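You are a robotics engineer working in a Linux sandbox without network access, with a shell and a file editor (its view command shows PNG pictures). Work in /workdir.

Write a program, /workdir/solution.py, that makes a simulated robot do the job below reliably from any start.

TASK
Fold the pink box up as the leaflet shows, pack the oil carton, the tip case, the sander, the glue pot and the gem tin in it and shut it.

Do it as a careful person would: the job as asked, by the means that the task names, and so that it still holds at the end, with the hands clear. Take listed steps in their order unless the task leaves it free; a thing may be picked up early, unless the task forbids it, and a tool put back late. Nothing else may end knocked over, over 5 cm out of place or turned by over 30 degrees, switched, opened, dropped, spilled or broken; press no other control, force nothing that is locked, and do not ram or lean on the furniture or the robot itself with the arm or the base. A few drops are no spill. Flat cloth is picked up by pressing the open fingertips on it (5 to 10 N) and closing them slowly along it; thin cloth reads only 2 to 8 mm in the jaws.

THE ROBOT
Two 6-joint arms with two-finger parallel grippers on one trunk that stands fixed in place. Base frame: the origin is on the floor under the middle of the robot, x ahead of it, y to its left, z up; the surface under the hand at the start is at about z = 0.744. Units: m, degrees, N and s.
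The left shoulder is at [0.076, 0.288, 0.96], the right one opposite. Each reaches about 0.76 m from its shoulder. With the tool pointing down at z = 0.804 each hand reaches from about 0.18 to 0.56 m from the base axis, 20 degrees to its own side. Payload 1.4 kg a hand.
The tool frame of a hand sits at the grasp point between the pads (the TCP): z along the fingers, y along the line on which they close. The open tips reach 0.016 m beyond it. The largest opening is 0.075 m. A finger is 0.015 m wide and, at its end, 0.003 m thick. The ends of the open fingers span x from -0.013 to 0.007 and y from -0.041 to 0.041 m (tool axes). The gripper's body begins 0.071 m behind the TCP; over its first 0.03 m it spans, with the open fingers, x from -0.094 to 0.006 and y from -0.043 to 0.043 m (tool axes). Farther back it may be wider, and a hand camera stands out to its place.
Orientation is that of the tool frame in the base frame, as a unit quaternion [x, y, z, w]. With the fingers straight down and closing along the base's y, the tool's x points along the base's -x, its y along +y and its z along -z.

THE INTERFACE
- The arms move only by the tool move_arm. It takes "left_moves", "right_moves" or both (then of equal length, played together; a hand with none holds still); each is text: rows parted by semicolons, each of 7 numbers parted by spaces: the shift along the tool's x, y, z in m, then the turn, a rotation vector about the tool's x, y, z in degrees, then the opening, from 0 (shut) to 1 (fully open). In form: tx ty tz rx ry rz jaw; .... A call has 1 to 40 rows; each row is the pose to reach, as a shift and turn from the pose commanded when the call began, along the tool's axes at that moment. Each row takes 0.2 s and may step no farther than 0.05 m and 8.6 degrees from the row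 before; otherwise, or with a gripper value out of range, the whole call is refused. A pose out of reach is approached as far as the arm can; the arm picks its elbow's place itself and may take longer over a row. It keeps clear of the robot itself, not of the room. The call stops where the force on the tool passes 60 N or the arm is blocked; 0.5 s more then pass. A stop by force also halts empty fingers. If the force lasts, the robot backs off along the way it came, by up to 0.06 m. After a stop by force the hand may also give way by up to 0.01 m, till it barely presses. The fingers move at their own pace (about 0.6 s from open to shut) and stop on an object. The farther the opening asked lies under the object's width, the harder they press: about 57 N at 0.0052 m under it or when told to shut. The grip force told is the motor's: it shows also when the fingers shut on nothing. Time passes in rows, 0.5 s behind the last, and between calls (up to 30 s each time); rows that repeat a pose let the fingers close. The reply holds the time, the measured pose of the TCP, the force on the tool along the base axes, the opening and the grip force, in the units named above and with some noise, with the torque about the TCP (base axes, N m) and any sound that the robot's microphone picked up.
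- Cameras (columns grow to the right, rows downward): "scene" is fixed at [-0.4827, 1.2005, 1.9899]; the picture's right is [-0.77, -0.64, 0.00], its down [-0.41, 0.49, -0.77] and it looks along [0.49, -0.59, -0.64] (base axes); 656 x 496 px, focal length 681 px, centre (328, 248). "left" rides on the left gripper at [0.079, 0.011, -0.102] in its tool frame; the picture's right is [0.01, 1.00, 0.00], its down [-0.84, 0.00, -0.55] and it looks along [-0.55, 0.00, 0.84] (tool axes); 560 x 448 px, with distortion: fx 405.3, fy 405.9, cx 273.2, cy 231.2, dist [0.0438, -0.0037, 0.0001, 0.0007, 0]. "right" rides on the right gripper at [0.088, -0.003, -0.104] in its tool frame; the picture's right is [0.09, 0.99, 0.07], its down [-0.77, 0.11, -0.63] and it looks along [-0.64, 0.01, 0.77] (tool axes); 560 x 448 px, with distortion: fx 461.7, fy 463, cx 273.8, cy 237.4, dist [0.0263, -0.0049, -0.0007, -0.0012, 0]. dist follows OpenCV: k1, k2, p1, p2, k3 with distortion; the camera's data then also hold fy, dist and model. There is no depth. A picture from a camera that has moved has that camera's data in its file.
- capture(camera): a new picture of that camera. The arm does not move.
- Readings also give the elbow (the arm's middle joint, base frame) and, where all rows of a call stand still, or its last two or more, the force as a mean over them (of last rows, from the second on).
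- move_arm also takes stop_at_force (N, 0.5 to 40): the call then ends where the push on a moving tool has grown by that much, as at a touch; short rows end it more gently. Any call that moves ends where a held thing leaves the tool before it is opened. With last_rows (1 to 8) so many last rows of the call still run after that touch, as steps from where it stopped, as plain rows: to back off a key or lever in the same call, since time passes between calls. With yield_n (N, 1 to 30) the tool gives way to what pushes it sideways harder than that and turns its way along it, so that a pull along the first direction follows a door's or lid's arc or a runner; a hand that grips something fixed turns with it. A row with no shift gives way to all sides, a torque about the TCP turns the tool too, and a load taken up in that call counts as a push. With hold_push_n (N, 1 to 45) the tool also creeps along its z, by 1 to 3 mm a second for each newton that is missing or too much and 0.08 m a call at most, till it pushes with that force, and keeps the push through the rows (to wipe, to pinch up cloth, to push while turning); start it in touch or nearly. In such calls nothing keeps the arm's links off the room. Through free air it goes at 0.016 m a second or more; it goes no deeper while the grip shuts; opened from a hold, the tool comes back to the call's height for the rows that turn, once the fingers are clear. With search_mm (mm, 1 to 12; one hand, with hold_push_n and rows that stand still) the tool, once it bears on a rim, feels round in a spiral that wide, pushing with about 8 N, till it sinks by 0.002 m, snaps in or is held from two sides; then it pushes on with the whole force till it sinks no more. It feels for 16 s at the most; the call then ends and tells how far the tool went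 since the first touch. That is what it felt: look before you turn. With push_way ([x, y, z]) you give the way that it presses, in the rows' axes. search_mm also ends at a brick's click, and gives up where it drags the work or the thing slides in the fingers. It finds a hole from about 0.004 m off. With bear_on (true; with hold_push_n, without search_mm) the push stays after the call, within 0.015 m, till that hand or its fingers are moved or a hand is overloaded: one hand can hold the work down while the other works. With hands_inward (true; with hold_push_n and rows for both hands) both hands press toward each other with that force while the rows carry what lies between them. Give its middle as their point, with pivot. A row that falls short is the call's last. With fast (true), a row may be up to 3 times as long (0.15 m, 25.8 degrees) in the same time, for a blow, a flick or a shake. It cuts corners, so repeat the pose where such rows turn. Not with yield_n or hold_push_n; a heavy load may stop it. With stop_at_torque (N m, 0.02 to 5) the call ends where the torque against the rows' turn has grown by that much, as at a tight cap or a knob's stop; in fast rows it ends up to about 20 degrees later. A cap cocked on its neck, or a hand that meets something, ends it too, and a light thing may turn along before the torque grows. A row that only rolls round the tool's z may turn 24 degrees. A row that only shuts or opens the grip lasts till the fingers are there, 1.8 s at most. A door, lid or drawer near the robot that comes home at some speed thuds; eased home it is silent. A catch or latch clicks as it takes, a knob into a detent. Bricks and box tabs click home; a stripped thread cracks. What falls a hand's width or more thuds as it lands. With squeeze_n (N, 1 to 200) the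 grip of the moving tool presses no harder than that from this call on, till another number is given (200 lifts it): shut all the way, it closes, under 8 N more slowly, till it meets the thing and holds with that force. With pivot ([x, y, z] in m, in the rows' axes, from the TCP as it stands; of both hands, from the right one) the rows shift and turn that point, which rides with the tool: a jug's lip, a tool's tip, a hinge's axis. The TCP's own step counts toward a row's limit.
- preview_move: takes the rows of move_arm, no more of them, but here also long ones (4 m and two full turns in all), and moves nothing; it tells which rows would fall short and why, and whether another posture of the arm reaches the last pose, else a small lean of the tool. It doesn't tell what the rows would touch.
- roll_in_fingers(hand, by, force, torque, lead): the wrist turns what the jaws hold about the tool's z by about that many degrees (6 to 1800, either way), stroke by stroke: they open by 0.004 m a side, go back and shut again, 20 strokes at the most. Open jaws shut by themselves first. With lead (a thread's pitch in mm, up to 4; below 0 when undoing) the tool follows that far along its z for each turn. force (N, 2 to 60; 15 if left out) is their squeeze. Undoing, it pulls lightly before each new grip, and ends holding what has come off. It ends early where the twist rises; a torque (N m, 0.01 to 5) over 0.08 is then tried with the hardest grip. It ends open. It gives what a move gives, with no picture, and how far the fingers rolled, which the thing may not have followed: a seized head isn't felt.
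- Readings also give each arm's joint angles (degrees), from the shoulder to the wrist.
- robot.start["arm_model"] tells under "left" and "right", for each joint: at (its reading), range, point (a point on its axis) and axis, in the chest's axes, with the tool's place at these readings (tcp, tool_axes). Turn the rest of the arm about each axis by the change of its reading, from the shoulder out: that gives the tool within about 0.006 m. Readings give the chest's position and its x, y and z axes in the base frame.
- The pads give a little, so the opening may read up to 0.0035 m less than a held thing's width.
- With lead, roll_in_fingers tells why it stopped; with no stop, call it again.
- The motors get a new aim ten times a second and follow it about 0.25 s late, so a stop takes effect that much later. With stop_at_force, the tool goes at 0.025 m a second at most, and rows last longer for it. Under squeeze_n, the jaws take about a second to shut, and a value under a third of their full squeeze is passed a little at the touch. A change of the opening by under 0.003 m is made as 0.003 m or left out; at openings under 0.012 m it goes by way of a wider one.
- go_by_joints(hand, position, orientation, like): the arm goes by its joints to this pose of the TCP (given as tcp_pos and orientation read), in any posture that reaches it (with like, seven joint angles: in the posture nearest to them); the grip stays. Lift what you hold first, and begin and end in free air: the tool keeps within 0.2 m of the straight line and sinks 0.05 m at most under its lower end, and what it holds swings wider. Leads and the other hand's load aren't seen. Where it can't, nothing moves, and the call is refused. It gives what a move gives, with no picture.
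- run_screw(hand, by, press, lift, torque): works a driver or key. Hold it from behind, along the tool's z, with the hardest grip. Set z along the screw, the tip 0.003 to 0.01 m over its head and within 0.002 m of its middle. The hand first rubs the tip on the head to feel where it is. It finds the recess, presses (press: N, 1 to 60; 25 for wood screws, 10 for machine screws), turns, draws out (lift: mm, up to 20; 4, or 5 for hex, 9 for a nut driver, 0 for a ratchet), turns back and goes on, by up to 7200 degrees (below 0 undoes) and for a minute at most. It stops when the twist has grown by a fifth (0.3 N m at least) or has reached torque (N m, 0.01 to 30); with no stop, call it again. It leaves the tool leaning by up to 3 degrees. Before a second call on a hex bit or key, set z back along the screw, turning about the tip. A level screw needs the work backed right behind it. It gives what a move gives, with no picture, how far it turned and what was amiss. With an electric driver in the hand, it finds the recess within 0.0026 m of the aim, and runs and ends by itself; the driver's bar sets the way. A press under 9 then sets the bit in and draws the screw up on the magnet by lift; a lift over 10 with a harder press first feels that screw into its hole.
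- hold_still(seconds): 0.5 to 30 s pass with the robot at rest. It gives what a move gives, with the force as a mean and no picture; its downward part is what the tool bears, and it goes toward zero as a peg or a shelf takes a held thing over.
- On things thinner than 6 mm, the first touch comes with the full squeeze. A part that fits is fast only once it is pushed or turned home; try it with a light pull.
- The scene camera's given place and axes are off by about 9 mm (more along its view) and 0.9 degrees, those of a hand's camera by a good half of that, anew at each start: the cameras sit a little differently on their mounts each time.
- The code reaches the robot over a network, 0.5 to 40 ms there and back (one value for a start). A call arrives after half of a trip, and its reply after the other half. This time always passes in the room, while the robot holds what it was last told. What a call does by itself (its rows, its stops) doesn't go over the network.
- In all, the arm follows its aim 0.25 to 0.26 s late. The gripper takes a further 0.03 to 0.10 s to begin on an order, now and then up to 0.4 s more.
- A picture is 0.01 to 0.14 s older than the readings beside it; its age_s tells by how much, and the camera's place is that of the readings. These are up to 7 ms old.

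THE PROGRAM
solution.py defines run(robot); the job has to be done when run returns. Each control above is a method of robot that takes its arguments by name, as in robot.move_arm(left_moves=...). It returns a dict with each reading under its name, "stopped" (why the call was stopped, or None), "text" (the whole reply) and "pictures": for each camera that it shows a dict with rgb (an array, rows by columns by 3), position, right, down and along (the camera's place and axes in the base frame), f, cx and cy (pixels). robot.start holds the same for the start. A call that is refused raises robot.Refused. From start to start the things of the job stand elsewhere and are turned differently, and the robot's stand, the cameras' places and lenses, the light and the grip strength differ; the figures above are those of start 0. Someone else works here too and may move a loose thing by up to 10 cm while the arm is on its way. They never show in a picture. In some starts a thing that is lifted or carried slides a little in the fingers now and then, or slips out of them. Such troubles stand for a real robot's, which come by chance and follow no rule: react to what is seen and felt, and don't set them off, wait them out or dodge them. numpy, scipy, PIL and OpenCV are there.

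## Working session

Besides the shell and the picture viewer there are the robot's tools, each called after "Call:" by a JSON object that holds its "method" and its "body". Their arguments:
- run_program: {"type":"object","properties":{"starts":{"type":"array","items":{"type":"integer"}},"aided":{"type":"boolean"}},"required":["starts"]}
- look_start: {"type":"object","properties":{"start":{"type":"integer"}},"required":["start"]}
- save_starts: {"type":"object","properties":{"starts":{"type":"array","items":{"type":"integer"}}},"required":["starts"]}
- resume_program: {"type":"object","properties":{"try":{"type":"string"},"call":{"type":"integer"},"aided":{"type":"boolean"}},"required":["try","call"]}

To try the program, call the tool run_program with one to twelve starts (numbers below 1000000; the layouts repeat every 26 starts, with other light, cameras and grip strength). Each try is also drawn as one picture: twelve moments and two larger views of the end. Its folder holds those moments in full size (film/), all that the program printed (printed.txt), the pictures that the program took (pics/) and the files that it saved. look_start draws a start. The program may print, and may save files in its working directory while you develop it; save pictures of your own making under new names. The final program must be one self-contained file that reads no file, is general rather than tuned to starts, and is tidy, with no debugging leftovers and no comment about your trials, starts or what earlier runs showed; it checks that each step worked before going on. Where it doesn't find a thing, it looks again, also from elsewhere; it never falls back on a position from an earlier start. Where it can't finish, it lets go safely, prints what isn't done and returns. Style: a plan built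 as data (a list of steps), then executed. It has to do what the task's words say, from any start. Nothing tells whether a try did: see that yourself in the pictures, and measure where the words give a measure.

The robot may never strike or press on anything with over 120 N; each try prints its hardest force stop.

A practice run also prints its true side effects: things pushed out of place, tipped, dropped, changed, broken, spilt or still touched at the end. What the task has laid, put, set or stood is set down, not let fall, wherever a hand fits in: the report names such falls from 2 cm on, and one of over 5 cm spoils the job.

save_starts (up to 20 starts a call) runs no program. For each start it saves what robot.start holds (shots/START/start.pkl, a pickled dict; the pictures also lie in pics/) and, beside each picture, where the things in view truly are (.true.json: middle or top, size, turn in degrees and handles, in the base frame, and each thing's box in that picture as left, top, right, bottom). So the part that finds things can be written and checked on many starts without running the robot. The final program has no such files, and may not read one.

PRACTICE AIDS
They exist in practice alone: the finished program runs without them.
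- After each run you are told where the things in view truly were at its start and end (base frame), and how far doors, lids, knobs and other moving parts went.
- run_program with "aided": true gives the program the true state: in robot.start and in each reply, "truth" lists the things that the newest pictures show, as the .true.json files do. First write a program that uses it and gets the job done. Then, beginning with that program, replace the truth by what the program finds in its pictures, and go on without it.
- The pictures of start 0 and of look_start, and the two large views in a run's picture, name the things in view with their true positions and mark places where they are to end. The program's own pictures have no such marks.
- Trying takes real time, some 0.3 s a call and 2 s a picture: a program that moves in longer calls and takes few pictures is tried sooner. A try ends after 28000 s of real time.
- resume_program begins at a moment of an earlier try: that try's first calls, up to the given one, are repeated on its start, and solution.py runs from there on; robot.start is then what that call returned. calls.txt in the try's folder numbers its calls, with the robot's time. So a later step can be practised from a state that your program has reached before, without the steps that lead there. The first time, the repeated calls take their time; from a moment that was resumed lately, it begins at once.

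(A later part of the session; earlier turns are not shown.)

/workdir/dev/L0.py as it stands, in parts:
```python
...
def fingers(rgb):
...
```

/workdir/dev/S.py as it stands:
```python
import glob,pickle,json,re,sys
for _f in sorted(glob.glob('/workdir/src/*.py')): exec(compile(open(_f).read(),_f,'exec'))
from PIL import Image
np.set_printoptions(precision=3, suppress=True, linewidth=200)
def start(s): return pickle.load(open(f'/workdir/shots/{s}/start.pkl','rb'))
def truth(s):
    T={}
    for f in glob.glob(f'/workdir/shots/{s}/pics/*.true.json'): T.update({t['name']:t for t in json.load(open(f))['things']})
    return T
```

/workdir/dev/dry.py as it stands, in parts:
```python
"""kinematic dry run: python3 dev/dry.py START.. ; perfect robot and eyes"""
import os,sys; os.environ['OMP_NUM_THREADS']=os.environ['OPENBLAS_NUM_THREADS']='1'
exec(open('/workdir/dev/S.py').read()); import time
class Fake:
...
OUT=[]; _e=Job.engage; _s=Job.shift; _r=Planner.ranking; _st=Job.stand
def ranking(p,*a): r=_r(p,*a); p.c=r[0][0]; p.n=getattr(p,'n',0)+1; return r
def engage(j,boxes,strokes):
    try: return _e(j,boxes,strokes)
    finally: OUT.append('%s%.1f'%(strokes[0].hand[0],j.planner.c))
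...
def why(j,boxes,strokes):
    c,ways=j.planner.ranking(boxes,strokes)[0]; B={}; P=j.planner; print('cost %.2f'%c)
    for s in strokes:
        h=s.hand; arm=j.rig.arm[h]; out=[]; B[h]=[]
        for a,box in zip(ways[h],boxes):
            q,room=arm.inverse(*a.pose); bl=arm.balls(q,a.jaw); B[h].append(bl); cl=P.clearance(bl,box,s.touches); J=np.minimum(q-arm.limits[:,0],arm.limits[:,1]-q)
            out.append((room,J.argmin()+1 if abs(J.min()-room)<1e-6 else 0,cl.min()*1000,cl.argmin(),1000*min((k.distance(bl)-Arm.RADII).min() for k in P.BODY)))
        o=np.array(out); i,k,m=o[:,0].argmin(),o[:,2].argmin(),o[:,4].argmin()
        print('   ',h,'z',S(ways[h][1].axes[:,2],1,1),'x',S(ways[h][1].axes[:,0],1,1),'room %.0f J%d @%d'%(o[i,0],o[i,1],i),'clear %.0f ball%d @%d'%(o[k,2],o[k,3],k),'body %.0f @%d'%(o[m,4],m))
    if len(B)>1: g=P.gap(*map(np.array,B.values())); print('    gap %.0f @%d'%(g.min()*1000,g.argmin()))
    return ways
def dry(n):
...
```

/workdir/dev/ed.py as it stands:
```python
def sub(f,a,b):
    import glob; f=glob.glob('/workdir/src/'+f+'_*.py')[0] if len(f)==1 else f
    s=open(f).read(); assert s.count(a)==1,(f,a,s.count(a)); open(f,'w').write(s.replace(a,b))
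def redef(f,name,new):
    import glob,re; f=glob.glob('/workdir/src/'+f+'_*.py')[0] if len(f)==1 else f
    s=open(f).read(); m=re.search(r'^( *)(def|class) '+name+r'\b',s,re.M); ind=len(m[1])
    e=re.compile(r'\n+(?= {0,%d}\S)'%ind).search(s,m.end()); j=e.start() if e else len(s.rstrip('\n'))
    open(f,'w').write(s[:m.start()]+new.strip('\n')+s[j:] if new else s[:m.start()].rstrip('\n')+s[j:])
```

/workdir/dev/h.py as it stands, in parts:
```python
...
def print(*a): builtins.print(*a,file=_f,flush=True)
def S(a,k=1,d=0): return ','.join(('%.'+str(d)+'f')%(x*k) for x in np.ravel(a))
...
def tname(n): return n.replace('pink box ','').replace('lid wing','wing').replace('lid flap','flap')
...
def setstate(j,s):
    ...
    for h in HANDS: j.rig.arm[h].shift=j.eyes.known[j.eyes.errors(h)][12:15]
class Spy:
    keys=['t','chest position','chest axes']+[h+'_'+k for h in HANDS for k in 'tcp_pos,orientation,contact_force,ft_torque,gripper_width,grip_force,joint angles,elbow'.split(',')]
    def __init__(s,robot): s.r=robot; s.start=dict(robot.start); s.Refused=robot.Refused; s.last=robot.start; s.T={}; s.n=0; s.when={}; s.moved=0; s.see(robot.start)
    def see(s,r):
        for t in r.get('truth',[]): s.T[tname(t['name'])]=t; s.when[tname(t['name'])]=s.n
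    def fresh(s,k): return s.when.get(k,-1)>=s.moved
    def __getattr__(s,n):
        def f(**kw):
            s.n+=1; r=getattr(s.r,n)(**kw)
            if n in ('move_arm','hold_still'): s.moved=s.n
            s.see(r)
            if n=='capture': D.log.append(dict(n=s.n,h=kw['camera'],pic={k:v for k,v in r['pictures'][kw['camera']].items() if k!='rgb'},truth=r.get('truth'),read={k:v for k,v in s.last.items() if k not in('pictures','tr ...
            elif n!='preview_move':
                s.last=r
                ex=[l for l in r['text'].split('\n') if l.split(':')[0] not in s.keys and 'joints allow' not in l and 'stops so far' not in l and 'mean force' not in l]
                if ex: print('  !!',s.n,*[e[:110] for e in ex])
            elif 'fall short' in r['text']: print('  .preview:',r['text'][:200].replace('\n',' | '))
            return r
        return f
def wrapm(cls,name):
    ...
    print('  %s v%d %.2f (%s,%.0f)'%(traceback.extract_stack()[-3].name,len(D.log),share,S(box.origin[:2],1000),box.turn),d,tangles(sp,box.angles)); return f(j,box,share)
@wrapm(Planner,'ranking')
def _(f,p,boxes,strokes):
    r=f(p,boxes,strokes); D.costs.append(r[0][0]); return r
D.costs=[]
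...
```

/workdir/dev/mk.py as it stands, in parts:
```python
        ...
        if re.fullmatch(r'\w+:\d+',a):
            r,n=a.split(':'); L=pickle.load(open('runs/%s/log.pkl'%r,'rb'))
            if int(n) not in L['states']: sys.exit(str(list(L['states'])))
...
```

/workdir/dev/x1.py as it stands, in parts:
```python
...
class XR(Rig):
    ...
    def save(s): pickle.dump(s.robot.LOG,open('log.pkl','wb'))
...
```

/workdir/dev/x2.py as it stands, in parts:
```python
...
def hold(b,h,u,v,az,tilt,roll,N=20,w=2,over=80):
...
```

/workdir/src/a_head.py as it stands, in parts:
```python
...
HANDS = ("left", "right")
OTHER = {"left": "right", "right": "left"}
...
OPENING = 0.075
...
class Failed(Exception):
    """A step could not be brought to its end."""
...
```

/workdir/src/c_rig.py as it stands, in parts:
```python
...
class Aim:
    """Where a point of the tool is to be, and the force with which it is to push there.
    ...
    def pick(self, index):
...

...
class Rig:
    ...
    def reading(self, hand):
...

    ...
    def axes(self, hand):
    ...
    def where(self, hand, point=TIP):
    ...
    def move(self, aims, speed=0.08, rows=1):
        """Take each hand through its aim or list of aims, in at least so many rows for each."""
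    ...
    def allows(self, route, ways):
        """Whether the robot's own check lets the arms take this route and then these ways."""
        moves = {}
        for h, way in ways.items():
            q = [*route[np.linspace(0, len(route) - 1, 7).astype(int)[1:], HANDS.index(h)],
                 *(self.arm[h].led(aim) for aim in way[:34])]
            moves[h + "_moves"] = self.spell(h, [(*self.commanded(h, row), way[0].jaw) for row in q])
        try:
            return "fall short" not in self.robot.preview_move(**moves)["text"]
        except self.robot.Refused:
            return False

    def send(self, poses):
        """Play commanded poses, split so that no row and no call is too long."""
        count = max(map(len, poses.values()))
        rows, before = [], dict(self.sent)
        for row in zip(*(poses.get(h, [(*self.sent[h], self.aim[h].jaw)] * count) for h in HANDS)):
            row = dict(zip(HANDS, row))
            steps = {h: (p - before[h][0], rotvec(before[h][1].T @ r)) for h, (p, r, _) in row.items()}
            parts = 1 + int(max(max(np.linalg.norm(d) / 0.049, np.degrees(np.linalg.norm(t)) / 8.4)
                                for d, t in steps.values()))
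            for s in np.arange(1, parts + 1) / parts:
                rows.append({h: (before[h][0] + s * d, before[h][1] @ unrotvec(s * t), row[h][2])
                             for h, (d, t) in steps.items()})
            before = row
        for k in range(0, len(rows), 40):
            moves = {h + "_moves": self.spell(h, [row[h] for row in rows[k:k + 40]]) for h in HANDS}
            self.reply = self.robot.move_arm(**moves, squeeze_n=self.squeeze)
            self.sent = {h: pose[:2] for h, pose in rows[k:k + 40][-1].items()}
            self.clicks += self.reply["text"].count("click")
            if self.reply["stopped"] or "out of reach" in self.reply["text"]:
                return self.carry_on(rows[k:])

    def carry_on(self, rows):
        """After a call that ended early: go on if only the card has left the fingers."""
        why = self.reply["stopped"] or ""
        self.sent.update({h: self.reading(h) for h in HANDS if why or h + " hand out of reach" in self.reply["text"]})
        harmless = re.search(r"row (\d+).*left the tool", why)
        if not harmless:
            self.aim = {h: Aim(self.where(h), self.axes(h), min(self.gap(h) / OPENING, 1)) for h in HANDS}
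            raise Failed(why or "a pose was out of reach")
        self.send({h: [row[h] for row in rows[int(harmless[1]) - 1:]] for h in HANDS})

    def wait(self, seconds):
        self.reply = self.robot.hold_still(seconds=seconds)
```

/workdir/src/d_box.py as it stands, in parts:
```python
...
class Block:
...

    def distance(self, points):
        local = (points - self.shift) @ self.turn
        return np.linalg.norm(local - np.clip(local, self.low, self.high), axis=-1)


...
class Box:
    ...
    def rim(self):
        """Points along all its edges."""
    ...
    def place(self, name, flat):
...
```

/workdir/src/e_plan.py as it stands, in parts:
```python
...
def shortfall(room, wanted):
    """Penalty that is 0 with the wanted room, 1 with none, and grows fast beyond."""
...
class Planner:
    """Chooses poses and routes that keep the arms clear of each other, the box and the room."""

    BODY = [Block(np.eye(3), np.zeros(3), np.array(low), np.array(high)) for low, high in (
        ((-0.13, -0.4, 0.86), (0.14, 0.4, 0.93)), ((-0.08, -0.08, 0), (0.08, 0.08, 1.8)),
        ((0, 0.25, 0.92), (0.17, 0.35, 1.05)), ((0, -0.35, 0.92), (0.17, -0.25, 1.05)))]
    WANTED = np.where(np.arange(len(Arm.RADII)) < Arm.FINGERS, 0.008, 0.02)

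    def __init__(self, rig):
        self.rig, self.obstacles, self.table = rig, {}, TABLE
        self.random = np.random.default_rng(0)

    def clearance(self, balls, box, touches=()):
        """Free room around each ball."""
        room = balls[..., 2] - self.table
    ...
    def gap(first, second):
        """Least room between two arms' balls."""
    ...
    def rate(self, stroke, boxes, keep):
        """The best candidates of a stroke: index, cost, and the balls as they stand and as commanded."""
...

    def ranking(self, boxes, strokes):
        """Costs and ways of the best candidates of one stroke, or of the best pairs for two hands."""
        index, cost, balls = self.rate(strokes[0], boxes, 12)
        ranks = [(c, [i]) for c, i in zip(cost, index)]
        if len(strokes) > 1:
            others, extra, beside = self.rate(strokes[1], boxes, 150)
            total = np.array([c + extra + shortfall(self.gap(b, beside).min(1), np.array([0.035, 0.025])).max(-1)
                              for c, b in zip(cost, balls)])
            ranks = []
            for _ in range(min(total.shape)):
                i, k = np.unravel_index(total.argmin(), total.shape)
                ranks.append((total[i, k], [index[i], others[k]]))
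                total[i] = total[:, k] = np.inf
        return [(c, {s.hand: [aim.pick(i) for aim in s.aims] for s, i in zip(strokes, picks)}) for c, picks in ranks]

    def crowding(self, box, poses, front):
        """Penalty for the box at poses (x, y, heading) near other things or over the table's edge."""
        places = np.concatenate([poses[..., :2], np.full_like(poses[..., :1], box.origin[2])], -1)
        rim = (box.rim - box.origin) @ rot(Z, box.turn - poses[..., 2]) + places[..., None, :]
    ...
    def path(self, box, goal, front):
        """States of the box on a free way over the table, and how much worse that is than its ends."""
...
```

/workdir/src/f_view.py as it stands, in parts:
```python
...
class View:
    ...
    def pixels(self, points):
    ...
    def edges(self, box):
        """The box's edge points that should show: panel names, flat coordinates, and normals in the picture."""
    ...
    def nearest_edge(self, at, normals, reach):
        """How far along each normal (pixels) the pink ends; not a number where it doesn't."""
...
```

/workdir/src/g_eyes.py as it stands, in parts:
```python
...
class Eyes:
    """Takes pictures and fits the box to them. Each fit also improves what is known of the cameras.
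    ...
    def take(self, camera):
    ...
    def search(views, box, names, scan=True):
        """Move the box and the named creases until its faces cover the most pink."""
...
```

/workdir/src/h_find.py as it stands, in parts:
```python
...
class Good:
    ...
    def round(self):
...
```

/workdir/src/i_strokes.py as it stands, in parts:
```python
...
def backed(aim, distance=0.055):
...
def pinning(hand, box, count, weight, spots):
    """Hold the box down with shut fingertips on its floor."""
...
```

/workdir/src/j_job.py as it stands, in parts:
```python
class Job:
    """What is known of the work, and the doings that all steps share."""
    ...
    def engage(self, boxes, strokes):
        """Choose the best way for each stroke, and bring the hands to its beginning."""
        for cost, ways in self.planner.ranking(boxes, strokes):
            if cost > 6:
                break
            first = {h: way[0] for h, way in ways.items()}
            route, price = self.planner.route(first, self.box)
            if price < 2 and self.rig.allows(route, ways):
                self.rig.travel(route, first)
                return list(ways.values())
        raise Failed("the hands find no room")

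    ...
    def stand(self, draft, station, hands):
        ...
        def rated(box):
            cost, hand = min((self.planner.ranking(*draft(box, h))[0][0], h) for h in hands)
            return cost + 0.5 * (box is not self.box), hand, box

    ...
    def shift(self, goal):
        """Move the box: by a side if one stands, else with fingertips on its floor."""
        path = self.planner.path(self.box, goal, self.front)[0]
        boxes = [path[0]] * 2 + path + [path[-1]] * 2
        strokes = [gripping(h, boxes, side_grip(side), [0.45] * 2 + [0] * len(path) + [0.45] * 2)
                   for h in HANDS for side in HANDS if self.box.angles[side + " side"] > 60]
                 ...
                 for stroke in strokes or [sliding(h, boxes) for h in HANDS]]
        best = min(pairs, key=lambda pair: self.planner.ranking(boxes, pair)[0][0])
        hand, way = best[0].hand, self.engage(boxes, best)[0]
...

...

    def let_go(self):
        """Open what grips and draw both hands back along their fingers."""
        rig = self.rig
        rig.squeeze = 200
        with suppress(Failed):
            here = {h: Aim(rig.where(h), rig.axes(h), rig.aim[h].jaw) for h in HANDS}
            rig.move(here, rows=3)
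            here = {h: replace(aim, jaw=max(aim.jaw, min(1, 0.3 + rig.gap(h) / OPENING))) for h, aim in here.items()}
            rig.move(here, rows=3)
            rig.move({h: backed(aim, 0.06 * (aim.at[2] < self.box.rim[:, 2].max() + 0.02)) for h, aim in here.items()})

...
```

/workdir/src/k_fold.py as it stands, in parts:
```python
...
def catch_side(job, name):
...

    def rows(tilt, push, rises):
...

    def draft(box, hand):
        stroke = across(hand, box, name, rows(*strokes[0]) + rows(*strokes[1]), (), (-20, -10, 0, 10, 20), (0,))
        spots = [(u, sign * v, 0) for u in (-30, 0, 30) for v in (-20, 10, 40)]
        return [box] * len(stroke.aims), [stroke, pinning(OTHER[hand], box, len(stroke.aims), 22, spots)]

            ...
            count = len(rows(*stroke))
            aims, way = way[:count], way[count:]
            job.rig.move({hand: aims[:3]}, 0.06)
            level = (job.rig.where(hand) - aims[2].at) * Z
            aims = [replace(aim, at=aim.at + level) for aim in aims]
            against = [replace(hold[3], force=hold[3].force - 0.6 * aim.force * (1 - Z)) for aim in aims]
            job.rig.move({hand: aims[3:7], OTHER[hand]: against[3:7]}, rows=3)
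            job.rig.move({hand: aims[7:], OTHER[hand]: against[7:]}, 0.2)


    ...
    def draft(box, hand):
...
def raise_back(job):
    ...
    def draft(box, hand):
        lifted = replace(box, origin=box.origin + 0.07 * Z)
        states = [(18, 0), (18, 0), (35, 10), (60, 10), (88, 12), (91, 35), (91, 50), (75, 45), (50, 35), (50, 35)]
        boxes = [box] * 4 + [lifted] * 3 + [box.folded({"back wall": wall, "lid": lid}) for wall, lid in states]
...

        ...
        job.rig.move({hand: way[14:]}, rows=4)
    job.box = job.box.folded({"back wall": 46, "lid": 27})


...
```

Call:
{"method": "run_program", "body": {"starts": [15], "aided": true}}

```text
start 15: the program ran to its end; ended at 156 s after 92 calls; force stops 0; side effects: none; picture: runs/071_start15/film.png
truly, at the start (base frame, m): pink box middle [0.407, 0.054, 0.741], turned -92.0 degrees; oil carton middle [0.534, -0.373, 0.757], turned 80.0 degrees; pink box inside top [0.409, 0.054, 0.742], turned -92.0 degrees; tip case middle [0.472, -0.321, 0.756], turned 96.0 degrees; sander middle [0.426, -0.288, 0.757], turned 80.0 degrees; glue pot middle [0.368, -0.253, 0.757], turned 171.0 degrees; gem tin middle [0.367, -0.18, 0.758], turned -13.0 degrees; pink box wall top middle [0.279, 0.059, 0.741], turned to -0.0 degrees (shut 90.0, open 0.0); pink box inner wall middle [0.252, 0.06, 0.741], turned to 0.0 degrees (shut 90.0, open 0.0); pink box front wall middle [0.307, 0.058, 0.741], turned to -0.0 degrees (shut 90.0, open 0.0); pink box right front ear middle [0.301, -0.063, 0.741], turned to -0.0 degrees (shut 90.0, open 0.0); kit goods board middle [0.444, -0.285, 0.744], turned -131.0 degrees; pink box right side middle [0.403, -0.066, 0.741], turned to 0.0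 degrees (shut 90.0, open 0.0); pink box left front ear middle [0.309, 0.178, 0.741], turned to -0.0 degrees (shut 90.0, open 0.0); pink box left side middle [0.412, 0.175, 0.741], turned to 0.0 degrees (shut 90.0, open 0.0); pink box back wall middle [0.508, 0.051, 0.741], turned to -0.0 degrees (shut 90.0, open 0.0)
truly, at the end (base frame, m): pink box middle [0.408, 0.054, 0.741], turned -92.0 degrees; oil carton middle [0.534, -0.373, 0.757], turned 80.0 degrees; pink box inside top [0.41, 0.054, 0.742], turned -92.0 degrees; tip case middle [0.472, -0.321, 0.756], turned 96.0 degrees; sander middle [0.426, -0.288, 0.757], turned 80.0 degrees; gem tin middle [0.367, -0.18, 0.758], turned -13.0 degrees; pink box left side middle [0.412, 0.152, 0.765], turned to 85.8 degrees (shut 90.0, open 0.0); pink box left front ear middle [0.31, 0.162, 0.764], turned to -11.2 degrees (shut 90.0, open 0.0); pink box right side middle [0.403, -0.066, 0.741], turned to 0.0 degrees (shut 90.0, open 0.0); pink box left back ear middle [0.512, 0.154, 0.764], turned to -11.1 degrees (shut 90.0, open 0.0); pink box right back ear middle [0.503, -0.07, 0.741], turned to 0.0 degrees (shut 90.0, open 0.0); pink box right front ear middle [0.301, -0.062, 0.741], turned to 0.0 degrees (shut 90.0, open 0.0); pink box front wall middle [0.307, 0.058, 0.741], turned to 0.0 degrees (shut 90.0, open 0.0); pink box back wall middle [0.509, 0.05, 0.741], turned to -0.0 degrees (shut 90.0, open 0.0); pink box wall top middle [0.28, 0.059, 0.741], turned to -0.0 degrees (shut 90.0, open 0.0); pink box inner wall middle [0.253, 0.06, 0.741], turned to -0.0 degrees (shut 90.0, open 0.0)
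truly, parts that move: pink box wall top turns from 90 (shut) to 0 (open) degrees: -0 at the start, -0 to -0 on the way, -0 at the end; pink box inner wall turns from 90 (shut) to 0 (open) degrees: 0 at the start, 0 to 0 on the way, -0 at the end; pink box front wall turns from 90 (shut) to 0 (open) degrees: -0 at the start, -0 to -0 on the way, 0 at the end; pink box right front ear turns from 90 (shut) to 0 (open) degrees: -0 at the start, -0 to -0 on the way, 0 at the end; pink box right side turns from 90 (shut) to 0 (open) degrees: 0 at the start, 0 to 0 on the way, 0 at the end; pink box left front ear turns from 90 (shut) to 0 (open) degrees: -0 at the start, -26.2 to -0 on the way, -11.2 at the end; pink box left side turns from 90 (shut) to 0 (open) degrees: 0 at the start, 0 to 145.6 on the way, 85.8 at the end; pink box back wall turns from 90 (shut) to 0 (open) degrees: -0 at the start, -0 to -0 on the way, -0 at the end
```

```bash
cd /workdir; cat runs/071_start15/log.txt; cat > dev/V.py <<'E'
exec(open('/workdir/dev/S.py').read()); import time,os
_h=open('/workdir/dev/h.py').read(); exec(_h[_h.index('def S('):_h.index('class Spy')])
class Replay:
    def __init__(s,run):
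        run=glob.glob('/workdir/runs/'+run)[0]; P=pickle.load(open(run+'/log.pkl','rb')); s.L,s.start,s.states=P['log'],P['start'],P['states']; s.job=Job(s); s.eyes=s.job.eyes
        s.files={c:sorted((f for f in glob.glob(run+'/pics/*_%s.png'%c) if '/000_' not in f),key=lambda f:int(os.path.basename(f).split('_')[0])) for c in Eyes.CAMERAS}
        for c in Eyes.CAMERAS:
            E=[e for e in s.L if e['h']==c]
            for e,f in zip(E[::-1],s.files[c][::-1]) if len(s.files[c])>=len(E) else zip(E,s.files[c]): e['file']=f
    def capture(s,camera): return {'pictures':{camera:{**s.e['pic'],'rgb':np.array(Image.open(s.e['file']).convert('RGB'))}}}
    def view(s,i,state=None): s.e=s.L[i]; setstate(s.job,state or s.e['state']); s.job.rig.reply=s.e['read']; return s.eyes.take(s.e['h'])
    def after(s,i): return s.L[i]['state'] if i<len(s.L) else s.states[max(s.states)]
    def true(s,i):
        T={}
        for e in s.L[:i]: T.update({tname(t['name']):t for t in e['truth'] or []})
        return T
def overlay(v,box):
    im=v.rgb.copy(); im[v.free==0]=im[v.free==0]//2+np.array([0,40,0],np.uint8)
    for n,flat,nr in v.edges(box):
        at=v.pixels(box.place(n,flat)); m=v.nearest_edge(at,nr,3)
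        for a,e in zip(at,m): cv2.circle(im,tuple(np.round(a).astype(int)),1,(0,0,255) if abs(e)<1.6 else (255,255,0),-1)
    return im
def mont(ims,cols,sc=1,out='/workdir/tmp/a.png',size=(560,448)):
    ims=[cv2.resize(i,(int(size[0]*sc),int(size[1]*sc)),interpolation=cv2.INTER_AREA) for i in ims]; ims+=[0*ims[0]]*(-len(ims)%cols)
    if os.path.exists(out): os.remove(out)
    Image.fromarray(np.vstack([np.hstack(ims[i:i+cols]) for i in range(0,len(ims),cols)])).save(out)
if sys.argv[0].endswith('V.py'):   # V.py RUN cols scale idx... (raw pictures; 'oN' = overlay of the three views before N)
    R=Replay(sys.argv[1]); ims=[]
    for a in sys.argv[4:]:
        if a[0]=='o':
            n=int(a[1:]); V=[R.view(i,R.after(n)) for i in range(n-3,n)]; ims+=[overlay(v,R.job.box) for v in V[:2]]
        else:
            for i in eval('range(%s)'%a.replace(':',',')) if ':' in a else [int(a)]:
                v=R.view(i); im=v.rgb.copy()
                if v.camera=='scene': x,y=v.pixels(R.job.box.origin+0.05*Z).astype(int); im=cv2.resize(im[y-80:y+80,x-100:x+100],(560,448),interpolation=cv2.INTER_CUBIC)
                cv2.putText(im,'%d #%d'%(i,R.L[i]['n']),(5,25),0,.8,(255,0,0),2); ims.append(im)
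    mont(ims,int(sys.argv[2]),float(sys.argv[3]))
E
python3 dev/V.py 071_start15 6 0.5 1 2 4 5 7 8 10 11 13 14 16 17 19 20 25 26 28 29 31 32 34 35
```

```text
== blank #0 t0 cpu1
  survey v16 0.78 (405,52,-2) d -2,-2,-2,0.1 
  survey v22 0.79 (405,52,-2) d -2,-2,-0,0.2 
  look v25 0.79 (402,51,-2) d -5,-3,0,-0.1 
== left side #41 t32 cpu9
 > catch_side #41
  .stand left 0.0,227.3 10s
  glance v28 0.75 (403,51,-2) d -4,-3,0,0.1 
  look v31 0.79 (403,51,-2) d -5,-3,1,-0.2 LS=3/6
 > catch_side #59
  .stand left 0.0,229.8 9s
  glance v34 0.72 (404,51,-2) d -4,-3,0,-0.0 
  look v37 0.80 (403,51,-2) d -5,-3,0,-0.2 LS=33/33
 > sweep_side #77
  .stand left 0.0,106.2 5s
  glance v40 0.73 (403,53,-2) d -5,-1,0,-0.2 
  look v43 0.82 (403,51,-2) d -5,-3,0,-0.2 LS=85/86 LFE=-12/-11 LBE=-11/-11
== end #92 t156 cpu47
```

View /workdir/tmp/a.png

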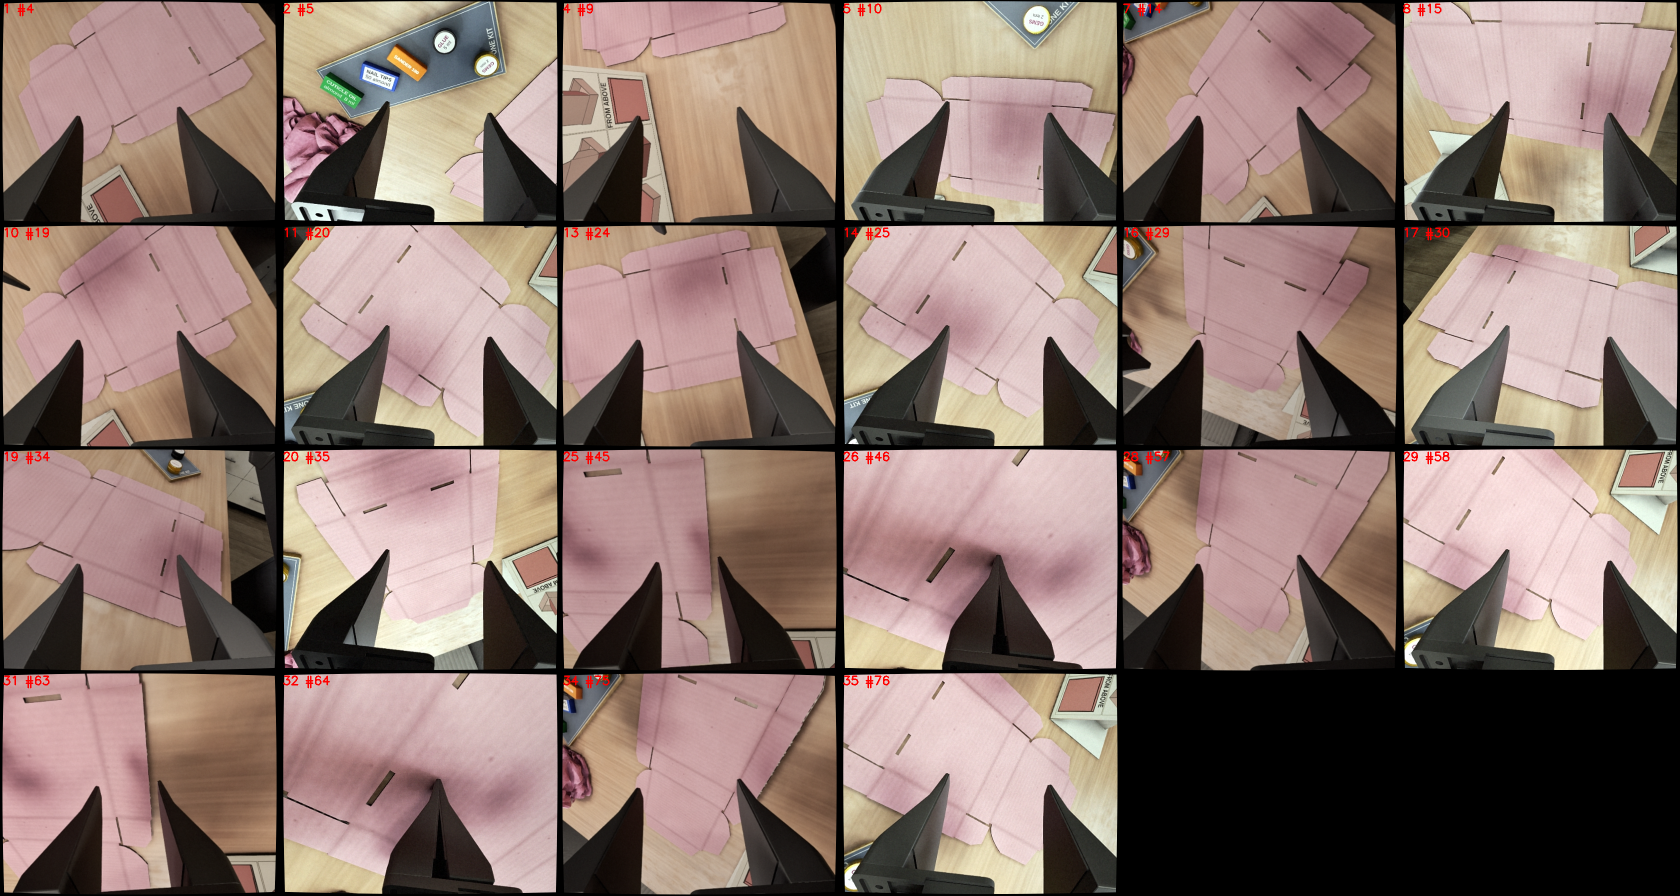

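```bash
cd /workdir && python3 - <<'E'
exec(open('dev/ed.py').read())
redef('d','distance','''    def distance(self, points):
        local = self.turn.T @ points.reshape(-1, 3).T - (self.shift @ self.turn + (self.low + self.high) / 2)[:, None]
        beyond = np.maximum(np.abs(local) - (self.high - self.low)[:, None] / 2, 0)
        return np.sqrt((beyond * beyond).sum(0)).reshape(points.shape[:-1])''')
redef('e','ranking','''    def ranking(self, boxes, strokes):
        """Costs and ways of the usable pairs of two strokes' candidates, the best first."""
        index, cost, balls = self.rate(strokes[0], boxes, 12)
        if cost[0] > self.USABLE:
            return
        others, extra, beside = self.rate(strokes[1], boxes, 120)
        total, checked = cost[:, None] + extra + 0.15, set()
        while total.min() < self.USABLE:
            i, k = np.unravel_index(total.argmin(), total.shape)
            if i in checked:
                yield total[i, k], {s.hand: [aim.pick(n) for aim in s.aims] for s, n in zip(strokes, (index[i], others[k]))}
                total[i] = total[:, k] = np.inf
            else:
                total[i] += shortfall(self.gap(balls[i], beside).min(1), np.array([0.035, 0.025])).max(-1) - 0.15
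                checked.add(i)

    def cost(self, boxes, strokes):
        return next(self.ranking(boxes, strokes), [self.USABLE])[0]''')
sub('e','    WANTED = ','    USABLE = 6.0  # highest cost of a way that may be taken\n    WANTED = ')
sub('e','[:1200]','[:np.clip((cost < cost.min() + 2).sum(), keep, 800)]')
sub('j','            if cost > 6:\n                break\n','')
sub('j','for cost, ways in self.planner.ranking','for _, ways in self.planner.ranking')
sub('j','self.planner.ranking(*draft(box, h))[0][0]','self.planner.cost(*draft(box, h))')
sub('j','self.planner.ranking(boxes, pair)[0][0]','self.planner.cost(boxes, pair)')
sub('k','(88, 12), (91, 35), (91, 50), (75, 45), (50, 35), (50, 35)]','(88, 12), (91, 25), (91, 38), (75, 35), (50, 25), (50, 25)]')
sub('k','"back wall": 46, "lid": 27','"back wall": 46, "lid": 22')
sub('dev/h.py',"@wrapm(Planner,'ranking')","@wrapm(Planner,'cost')"); sub('dev/h.py','D.costs.append(r[0][0])','D.costs.append(r)')
sub('dev/dry.py',"def ranking(p,*a): r=_r(p,*a); p.c=r[0][0]; p.n=getattr(p,'n',0)+1; return r","def ranking(p,*a):\n    p.n=getattr(p,'n',0)+1; p.c=9\n    for r in _r(p,*a): p.c=r[0]; yield r")
E
timeout 570 python3 dev/dry.py 15 19; python3 dev/mk.py 071_start15:92 'D.stop="left wing"; D.tries=3'
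```

```text
15 |LS l0.1 l0.0 |RS r0.0 r0.0 |RFE r0.0 r0.0 |RBE r0.0 r0.0 |LFE l0.0 l0.0 |LBE l0.0 l0.1 |FW l0.7 l0.4 |BW [44,10,-20 l0.0] r1.8 r0.1 |LW [36,0,-10 r0.2] l1.0 l0.4 |RW r1.2 r0.8 |F r1.0 n113 cpu48 t502
19 |LS l0.5 l0.2 |RS r0.5 r0.0 |RFE [38,22,-30 l0.0] r0.8 r0.5 |RBE r0.2 r0.2 |LFE l0.1 l0.1 |LBE l0.1 l0.1 |FW [50,18,-10 l0.0] r0.5 r0.8 |BW [40,22,-40 l0.1] r1.4 [36,20,0 l0.1] r0.2 |LW [46,14,20 l0.2] l1.0 l0.4 |RW l9.0 FAIL |F l0.8 n157 cpu56 t513
```

Call:
{"method": "resume_program", "body": {"try": "071_start15", "call": 92, "aided": true}}

```text
start 15: the program ran to its end; ended at 205 s after 58 calls; force stops 0; side effects: none; picture: runs/072_start15/film.png
truly, at the start (base frame, m): pink box middle [0.407, 0.054, 0.741], turned -92.0 degrees; oil carton middle [0.534, -0.373, 0.757], turned 80.0 degrees; pink box inside top [0.409, 0.054, 0.742], turned -92.0 degrees; tip case middle [0.472, -0.321, 0.756], turned 96.0 degrees; sander middle [0.426, -0.288, 0.757], turned 80.0 degrees; glue pot middle [0.368, -0.253, 0.757], turned 171.0 degrees; gem tin middle [0.367, -0.18, 0.758], turned -13.0 degrees; pink box wall top middle [0.279, 0.059, 0.741], turned to -0.0 degrees (shut 90.0, open 0.0); pink box inner wall middle [0.252, 0.06, 0.741], turned to 0.0 degrees (shut 90.0, open 0.0); pink box front wall middle [0.307, 0.058, 0.741], turned to -0.0 degrees (shut 90.0, open 0.0); pink box right front ear middle [0.301, -0.063, 0.741], turned to -0.0 degrees (shut 90.0, open 0.0); kit goods board middle [0.444, -0.285, 0.744], turned -131.0 degrees; pink box right side middle [0.403, -0.066, 0.741], turned to 0.0 degrees (shut 90.0, open 0.0); pink box left front ear middle [0.309, 0.178, 0.741], turned to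 -0.0 degrees (shut 90.0, open 0.0); pink box left side middle [0.412, 0.175, 0.741], turned to 0.0 degrees (shut 90.0, open 0.0); pink box back wall middle [0.508, 0.051, 0.741], turned to -0.0 degrees (shut 90.0, open 0.0)
truly, at the end (base frame, m): pink box middle [0.424, 0.112, 0.741], turned -98.0 degrees; pink box inside top [0.426, 0.112, 0.742], turned -98.0 degrees; pink box left side middle [0.438, 0.21, 0.765], turned to 85.6 degrees (shut 90.0, open 0.0); pink box left front ear middle [0.338, 0.23, 0.764], turned to -11.2 degrees (shut 90.0, open 0.0); pink box right side middle [0.406, -0.007, 0.741], turned to 0.1 degrees (shut 90.0, open 0.0); pink box left back ear middle [0.538, 0.2, 0.764], turned to -11.1 degrees (shut 90.0, open 0.0); pink box right back ear middle [0.506, -0.021, 0.741], turned to 0.0 degrees (shut 90.0, open 0.0); pink box right front ear middle [0.305, 0.008, 0.741], turned to 0.0 degrees (shut 90.0, open 0.0); pink box front wall middle [0.324, 0.127, 0.741], turned to 0.0 degrees (shut 90.0, open 0.0); pink box wall top middle [0.297, 0.131, 0.741], turned to 0.0 degrees (shut 90.0, open 0.0); pink box back wall middle [0.524, 0.098, 0.741], turned to -0.0 degrees (shut 90.0, open 0.0); pink box inner wall middle [0.271, 0.135, 0.741], turned to 0.0 degrees (shut 90.0, open 0.0); pink box right lid wing middle [0.605, -0.026, 0.741], turned to 0.0 degrees (shut 90.0, open 0.0); pink box lid middle [0.618, 0.084, 0.741], turned to 0.0 degrees (shut 90.0, open 0.0); pink box left lid wing middle [0.637, 0.192, 0.741], turned to 0.0 degrees (shut 90.0, open 0.0); kit goods board middle [0.444, -0.285, 0.744], turned -131.0 degrees
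truly, parts that move: pink box wall top turns from 90 (shut) to 0 (open) degrees: -0 at the start, -0 to -0 on the way, 0 at the end; pink box inner wall turns from 90 (shut) to 0 (open) degrees: 0 at the start, 0 to 0 on the way, 0 at the end; pink box front wall turns from 90 (shut) to 0 (open) degrees: -0 at the start, -0 to -0 on the way, 0 at the end; pink box right front ear turns from 90 (shut) to 0 (open) degrees: -0 at the start, -0 to -0 on the way, 0 at the end; pink box right side turns from 90 (shut) to 0 (open) degrees: 0 at the start, 0 to 0.1 on the way, 0.1 at the end; pink box left front ear turns from 90 (shut) to 0 (open) degrees: -0 at the start, -26.2 to -0 on the way, -11.2 at the end; pink box left side turns from 90 (shut) to 0 (open) degrees: 0 at the start, 0 to 145.6 on the way, 85.6 at the end; pink box back wall turns from 90 (shut) to 0 (open) degrees: -0 at the start, -0 to -0 on the way, -0 at the end
```

```bash
cd /workdir; cat runs/072_start15/log.txt
```

```text
== right side #92 t156 cpu1
 > catch_side #92
  .stand right 6.0,0.1 2s
  glance v3 0.78 (402,53,-2) d -6,-1,-0,-0.1 LS=86/86 LFE=-12/-11 LBE=-11/-11
  !! 101 right hand out of reach, approached as far as the arm can: row 1 (row 1: the arm would meet the other arm; sho
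right side: a pose was out of reach
  off left 3,-12,6
  off right 1,32,42
  look v6 0.74 (419,109,-8) d -5,-3,-0,-0.4 
 > catch_side #109
  .stand right 6.0,0.1 3s
  .preview: left hand would fall short: row 10, 11 (row 10: the arm would meet the other arm; short by 0.023 m and 4.0 degrees; another posture of the arm reaches the last pose) | right hand would fall short: row 1
  .preview: left hand would fall short: row 10, 11 (row 10: the arm would meet the other arm; short by 0.019 m and 4.0 degrees; another posture of the arm reaches the last pose) | right hand would fall short: row 1
  .preview: left hand would fall short: row 10 (row 10: the arm would meet the other arm; short by 0.04 m and 8.0 degrees; another posture of the arm reaches the last pose) | right hand would fall short: row 10, 32
  .preview: left hand would fall short: row 10, 11 (row 10: the arm would meet the other arm; short by 0.034 m and 6.0 degrees; another posture of the arm reaches the last pose) | right hand would fall short: row 1
  .preview: right hand would fall short: row 11, 12, 13, 14, 15, 16, 17, 18, 19, 20, 21, 22, 23, 24, 25, 26, 27, 35, 36, 37, 38, 39, 40 (row 11: the arm would meet the other arm; short by 0.015 m and 2.0 degrees;
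  .preview: left hand would fall short: row 10 (row 10: the arm would meet the other arm; short by 0.046 m and 8.0 degrees; another posture of the arm reaches the last pose) | right hand would fall short: row 33, 3
  .preview: right hand would fall short: row 10, 24, 25, 26, 27, 28, 29, 30, 31, 32, 33, 34, 35 (row 10: the arm would meet the other arm; short by 0.008 m and 1.0 degrees; another posture of the arm reaches the 
  .preview: right hand would fall short: row 11, 12, 13, 14, 15, 16, 17, 18, 19, 20, 21, 22, 23, 24, 25, 26, 27, 34, 35, 36, 37, 38, 39, 40 (row 11: the arm would meet the other arm; short by 0.01 m and 2.0 degre
  .preview: left hand would fall short: row 10, 11 (row 10: the arm would meet the other arm; short by 0.035 m and 6.0 degrees; another posture of the arm reaches the last pose) | right hand would fall short: row 1
  .preview: left hand would fall short: row 10, 11 (row 10: the arm would meet the other arm; short by 0.02 m and 3.0 degrees; another posture of the arm reaches the last pose) | right hand would fall short: row 10
  .preview: left hand would fall short: row 10, 11 (row 10: the arm would meet the other arm; short by 0.014 m and 2.0 degrees; another posture of the arm reaches the last pose) | right hand would fall short: row 1
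  .preview: left hand would fall short: row 10 (row 10: the arm would meet the other arm; short by 0.087 m and 16.0 degrees; another posture of the arm reaches the last pose) | right hand would fall short: row 10, 
right side: the hands find no room
  off left 6,-15,-5
  off right 2,35,61
  look v9 0.84 (418,111,-9) d -6,-1,-0,-0.6 
 > catch_side #129
  .stand right 6.0,0.1 3s
  .preview: left hand would fall short: row 10, 11 (row 10: the arm would meet the other arm; short by 0.015 m and 1.0 degrees; another posture of the arm reaches the last pose) | right hand would fall short: row 1
  .preview: left hand would fall short: row 10, 11 (row 10: the arm would meet the other arm; short by 0.016 m and 3.0 degrees; another posture of the arm reaches the last pose) | right hand would fall short: row 1
  .preview: left hand would fall short: row 10, 11 (row 10: the arm would meet the other arm; short by 0.041 m and 8.0 degrees; another posture of the arm reaches the last pose) | right hand would fall short: row 1
  .preview: left hand would fall short: row 10, 11 (row 10: the arm would meet the other arm; short by 0.032 m and 6.0 degrees; another posture of the arm reaches the last pose) | right hand would fall short: row 1
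  .preview: left hand would fall short: row 10, 11 (row 10: the arm would meet the other arm; short by 0.019 m and 3.0 degrees; another posture of the arm reaches the last pose) | right hand would fall short: row 1
  .preview: left hand would fall short: row 10 (row 10: the arm would meet the other arm; short by 0.045 m and 8.0 degrees; another posture of the arm reaches the last pose) | right hand would fall short: row 33, 3
  .preview: left hand would fall short: row 10 (row 10: the arm would meet the other arm; short by 0.021 m and 4.0 degrees; another posture of the arm reaches the last pose) | right hand would fall short: row 10, 1
  .preview: left hand would fall short: row 10, 11 (row 10: the arm would meet the other arm; short by 0.007 m and 1.0 degrees; another posture of the arm reaches the last pose) | right hand would fall short: row 1
  .preview: right hand would fall short: row 34, 35, 36, 37, 38, 39, 40 (row 34: the arm would meet the other arm; short by 0.009 m and 2.0 degrees; another posture of the arm reaches the last pose)
  .preview: right hand would fall short: row 11, 12, 13, 14, 15, 16, 17, 18, 19, 20, 21, 22, 23, 24, 25, 26, 27, 34, 35, 36, 37, 38, 39, 40 (row 11: the arm would meet the other arm; short by 0.014 m and 2.0 degr
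  .preview: left hand would fall short: row 10 (row 10: the arm would meet the other arm; short by 0.026 m and 4.0 degrees; another posture of the arm reaches the last pose) | right hand would fall short: row 10, 3
  .preview: left hand would fall short: row 10, 11 (row 10: the arm would meet the other arm; short by 0.027 m and 4.0 degrees; another posture of the arm reaches the last pose) | right hand would fall short: row 1
right side: the hands find no room
  !! 142 right hand out of reach, approached as far as the arm can: row 2 (row 2: joint 6 at its end (1 is at the shoul
  look v12 0.81 (418,110,-8) d -6,-2,0,-0.4 
GAVE UP right side
== end #150 t205 cpu19
```

```bash
cd /workdir && python3 - <<'E'
exec(open('dev/ed.py').read())
redef('c','carry_on','''    def carry_on(self, rows):
        """After a call that ended early: go on if only the card has left the fingers."""
        why = self.reply["stopped"] or "a pose was out of reach"
        harmless = re.search(r"row (\\d+).*left the tool", why)
        self.sent = {h: self.reading(h) for h in HANDS}
        if not harmless:
            self.relax()
            raise Failed(why)
        self.send({h: [row[h] for row in rows[int(harmless[1]) - 1:]] for h in HANDS})

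    def relax(self):
        """Command both hands to where they are."""
        for h in HANDS:
            self.sent[h] = self.reading(h)
            self.aim[h] = Aim(self.where(h), self.axes(h), min(self.gap(h) / OPENING, 1))
            with suppress(self.robot.Refused):
                self.reply = self.robot.go_by_joints(
                    hand=h, position=self.reply[h + "_tcp_pos"], orientation=self.reply[h + "_orientation"],
                    like=self.reply[h + "_joint angles"])''')
sub('c','for aim in way[:34])]','for aim in way[::1 + len(way) // 35])]')
sub('k','''        spots = [(u, sign * v, 0) for u in (-30, 0, 30) for v in (-20, 10, 40)]
        return [box] * len(stroke.aims), [stroke, pinning(OTHER[hand], box, len(stroke.aims), 22, spots)]''','''        hold = pinning(OTHER[hand], box, len(stroke.aims), 22, [(u, sign * v, 0) for u in (-30, 0, 30) for v in (-30, 0, 30)])
        hold.aims = [replace(pin, force=pin.force - 0.6 * (1 - Z) * aim.force) for pin, aim in zip(hold.aims, stroke.aims)]
        return [box] * len(stroke.aims), [stroke, hold]''')
sub('k','''            aims, way = way[:count], way[count:]
''','''            aims, way, pins, hold = way[:count], way[count:], hold[:count], hold[count:]
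''')
sub('k','''            against = [replace(hold[3], force=hold[3].force - 0.6 * aim.force * (1 - Z)) for aim in aims]
''','')
sub('k','against[3:7]','pins[3:7]'); sub('k','against[7:]','pins[7:]')
redef('j','let_go','''    def let_go(self):
        """Open what grips and draw both hands back along their fingers."""
        rig = self.rig
        rig.relax()
        rig.squeeze, top = 200, self.box.rim[:, 2].max() + 0.03
        opened = {h: replace(aim, jaw=min(1, aim.jaw + 0.25)) for h, aim in rig.aim.items()}
        with suppress(Failed):
            rig.move(opened, rows=3)
            rig.move({h: backed(aim, 0.06 * (aim.at[2] < top)) for h, aim in opened.items()})
        rig.relax()''')
sub('dev/h.py',"print('  .preview:',r['text'][:200].replace('\\n',' | '))","print('  .preview:',*set(re.findall(r'row \\d+: ([^;(]*)',r['text'])))")
sub('dev/h.py',"if n in ('move_arm','hold_still')","if n in ('move_arm','hold_still','go_by_joints')")
E
cat > dev/show.sh <<'E'
cd /workdir; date; N=${1:-$(ls runs | tail -1 | cut -d_ -f1)}; for R in runs/${N}*; do echo "##### $R"; uniq $R/log.txt | grep -v "${2:-zzzz}" | cut -c1-170; done
E
python3 dev/mk.py 071_start15:92 'D.stop="left wing"; D.tries=4; D.then=lambda j: (j.let_go(), j.look())'
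```

```text
(no output)
```

Call:
{"method": "resume_program", "body": {"try": "071_start15", "call": 92, "aided": true}}

```text
start 15: the program ran to its end; ended at 358 s after 115 calls; force stops 1, the hardest at 60 N; side effects: none; picture: runs/073_start15/film.png
truly, at the start (base frame, m): pink box middle [0.407, 0.054, 0.741], turned -92.0 degrees; oil carton middle [0.534, -0.373, 0.757], turned 80.0 degrees; pink box inside top [0.409, 0.054, 0.742], turned -92.0 degrees; tip case middle [0.472, -0.321, 0.756], turned 96.0 degrees; sander middle [0.426, -0.288, 0.757], turned 80.0 degrees; glue pot middle [0.368, -0.253, 0.757], turned 171.0 degrees; gem tin middle [0.367, -0.18, 0.758], turned -13.0 degrees; pink box wall top middle [0.279, 0.059, 0.741], turned to -0.0 degrees (shut 90.0, open 0.0); pink box inner wall middle [0.252, 0.06, 0.741], turned to 0.0 degrees (shut 90.0, open 0.0); pink box front wall middle [0.307, 0.058, 0.741], turned to -0.0 degrees (shut 90.0, open 0.0); pink box right front ear middle [0.301, -0.063, 0.741], turned to -0.0 degrees (shut 90.0, open 0.0); kit goods board middle [0.444, -0.285, 0.744], turned -131.0 degrees; pink box right side middle [0.403, -0.066, 0.741], turned to 0.0 degrees (shut 90.0, open 0.0); pink box left front ear middle [0.309, 0.178, 0.741], turned to -0.0 degrees (shut 90.0, open 0.0); pink box left side middle [0.412, 0.175, 0.741], turned to 0.0 degrees (shut 90.0, open 0.0); pink box back wall middle [0.508, 0.051, 0.741], turned to -0.0 degrees (shut 90.0, open 0.0)
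truly, at the end (base frame, m): pink box middle [0.391, 0.132, 0.741], turned -113.0 degrees; oil carton middle [0.534, -0.373, 0.757], turned 80.0 degrees; pink box inside top [0.393, 0.132, 0.742], turned -113.0 degrees; tip case middle [0.472, -0.321, 0.756], turned 96.0 degrees; glue pot middle [0.368, -0.253, 0.757], turned 171.0 degrees; gem tin middle [0.367, -0.18, 0.758], turned -13.0 degrees; pink box right side middle [0.348, 0.03, 0.76], turned to 52.3 degrees (shut 90.0, open 0.0); pink box right back ear middle [0.441, -0.009, 0.76], turned to 0.0 degrees (shut 90.0, open 0.0); pink box right front ear middle [0.254, 0.069, 0.76], turned to 0.2 degrees (shut 90.0, open 0.0); pink box left side middle [0.429, 0.224, 0.765], turned to 84.0 degrees (shut 90.0, open 0.0); pink box left front ear middle [0.337, 0.268, 0.764], turned to -11.1 degrees (shut 90.0, open 0.0); pink box front wall middle [0.298, 0.171, 0.741], turned to 0.1 degrees (shut 90.0, open 0.0); pink box wall top middle [0.273, 0.182, 0.741], turned to 0.0 degrees (shut 90.0, open 0.0); pink box inner wall middle [0.248, 0.192, 0.741], turned to 0.0 degrees (shut 90.0, open 0.0); pink box back wall middle [0.484, 0.093, 0.741], turned to 0.0 degrees (shut 90.0, open 0.0); pink box left back ear middle [0.523, 0.19, 0.764], turned to -11.1 degrees (shut 90.0, open 0.0)
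truly, parts that move: pink box wall top turns from 90 (shut) to 0 (open) degrees: -0 at the start, -0 to -0 on the way, 0 at the end; pink box inner wall turns from 90 (shut) to 0 (open) degrees: 0 at the start, 0 to 0 on the way, 0 at the end; pink box front wall turns from 90 (shut) to 0 (open) degrees: -0 at the start, -0 to 0.2 on the way, 0.1 at the end; pink box right front ear turns from 90 (shut) to 0 (open) degrees: -0 at the start, -0 to 0.2 on the way, 0.2 at the end; pink box right side turns from 90 (shut) to 0 (open) degrees: 0 at the start, 0 to 88.3 on the way, 52.3 at the end; pink box left front ear turns from 90 (shut) to 0 (open) degrees: -0 at the start, -11.2 to -0 on the way, -11.1 at the end; pink box left side turns from 90 (shut) to 0 (open) degrees: 0 at the start, 0 to 85.8 on the way, 84 at the end; pink box back wall turns from 90 (shut) to 0 (open) degrees: -0 at the start, -0.2 to -0 on the way, 0 at the end
```

```bash
cd /workdir && bash dev/show.sh
```

```text
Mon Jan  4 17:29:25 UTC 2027
##### runs/073_start15
== right side #92 t156 cpu1
 > catch_side #92
  .stand right 6.0,0.2 3s
  .preview: the arm would meet the other arm
  glance v3 0.78 (402,52,-2) d -6,-2,0,-0.3 LS=85/86 LFE=-11/-11 LBE=-13/-11
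  look v6 0.80 (400,60,5) d -5,-3,-0,0.0 
 > catch_side #111
  .stand right 6.0,0.5 2s
  glance v9 0.73 (400,61,5) d -5,-2,-0,-0.1 LBE=-10/-11
  !! 120 right hand out of reach, approached as far as the arm can: row 1 (row 1: the arm would meet the other arm; sho
right side: a pose was out of reach
  look v12 0.81 (414,109,-7) d -4,-2,-0,0.3 
 > catch_side #133
  shift to 380,120 -20
  look v15 0.83 (380,119,-20) d -5,-3,-0,-0.2 
  .stand right 6.0,2.3,6.0,0.7,6.0,0.7,0.0,6.0 14s
  glance v18 0.77 (380,121,-20) d -4,-1,0,-0.0 
  !! 155 stopped in row 12 (left hand): the force on the tool passed its limit at 60 N (the readings are from after the
right side: stopped in row 12 (left hand): the force on the tool passed its limit at 60 N (the readings are from after the stop); the commanded pose is now the measured o
  look v21 0.82 (385,127,-22) d -6,-3,0,-0.5 RS=10/10
 > catch_side #168
  .stand right 6.0,0.3 4s
  glance v24 0.77 (385,129,-22) d -6,-1,0,-0.6 
  look v27 0.85 (386,130,-23) d -5,-2,1,0.3 RS=39/39
 > sweep_side #186
  .stand right 6.0,0.0 2s
  glance v30 0.84 (386,130,-23) d -5,-2,1,0.1 
  look v33 0.84 (386,130,-23) d -5,-2,1,0.2 RS=52/52 RFE=-5/0
GAVE UP right side
== end #207 t358 cpu42
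```

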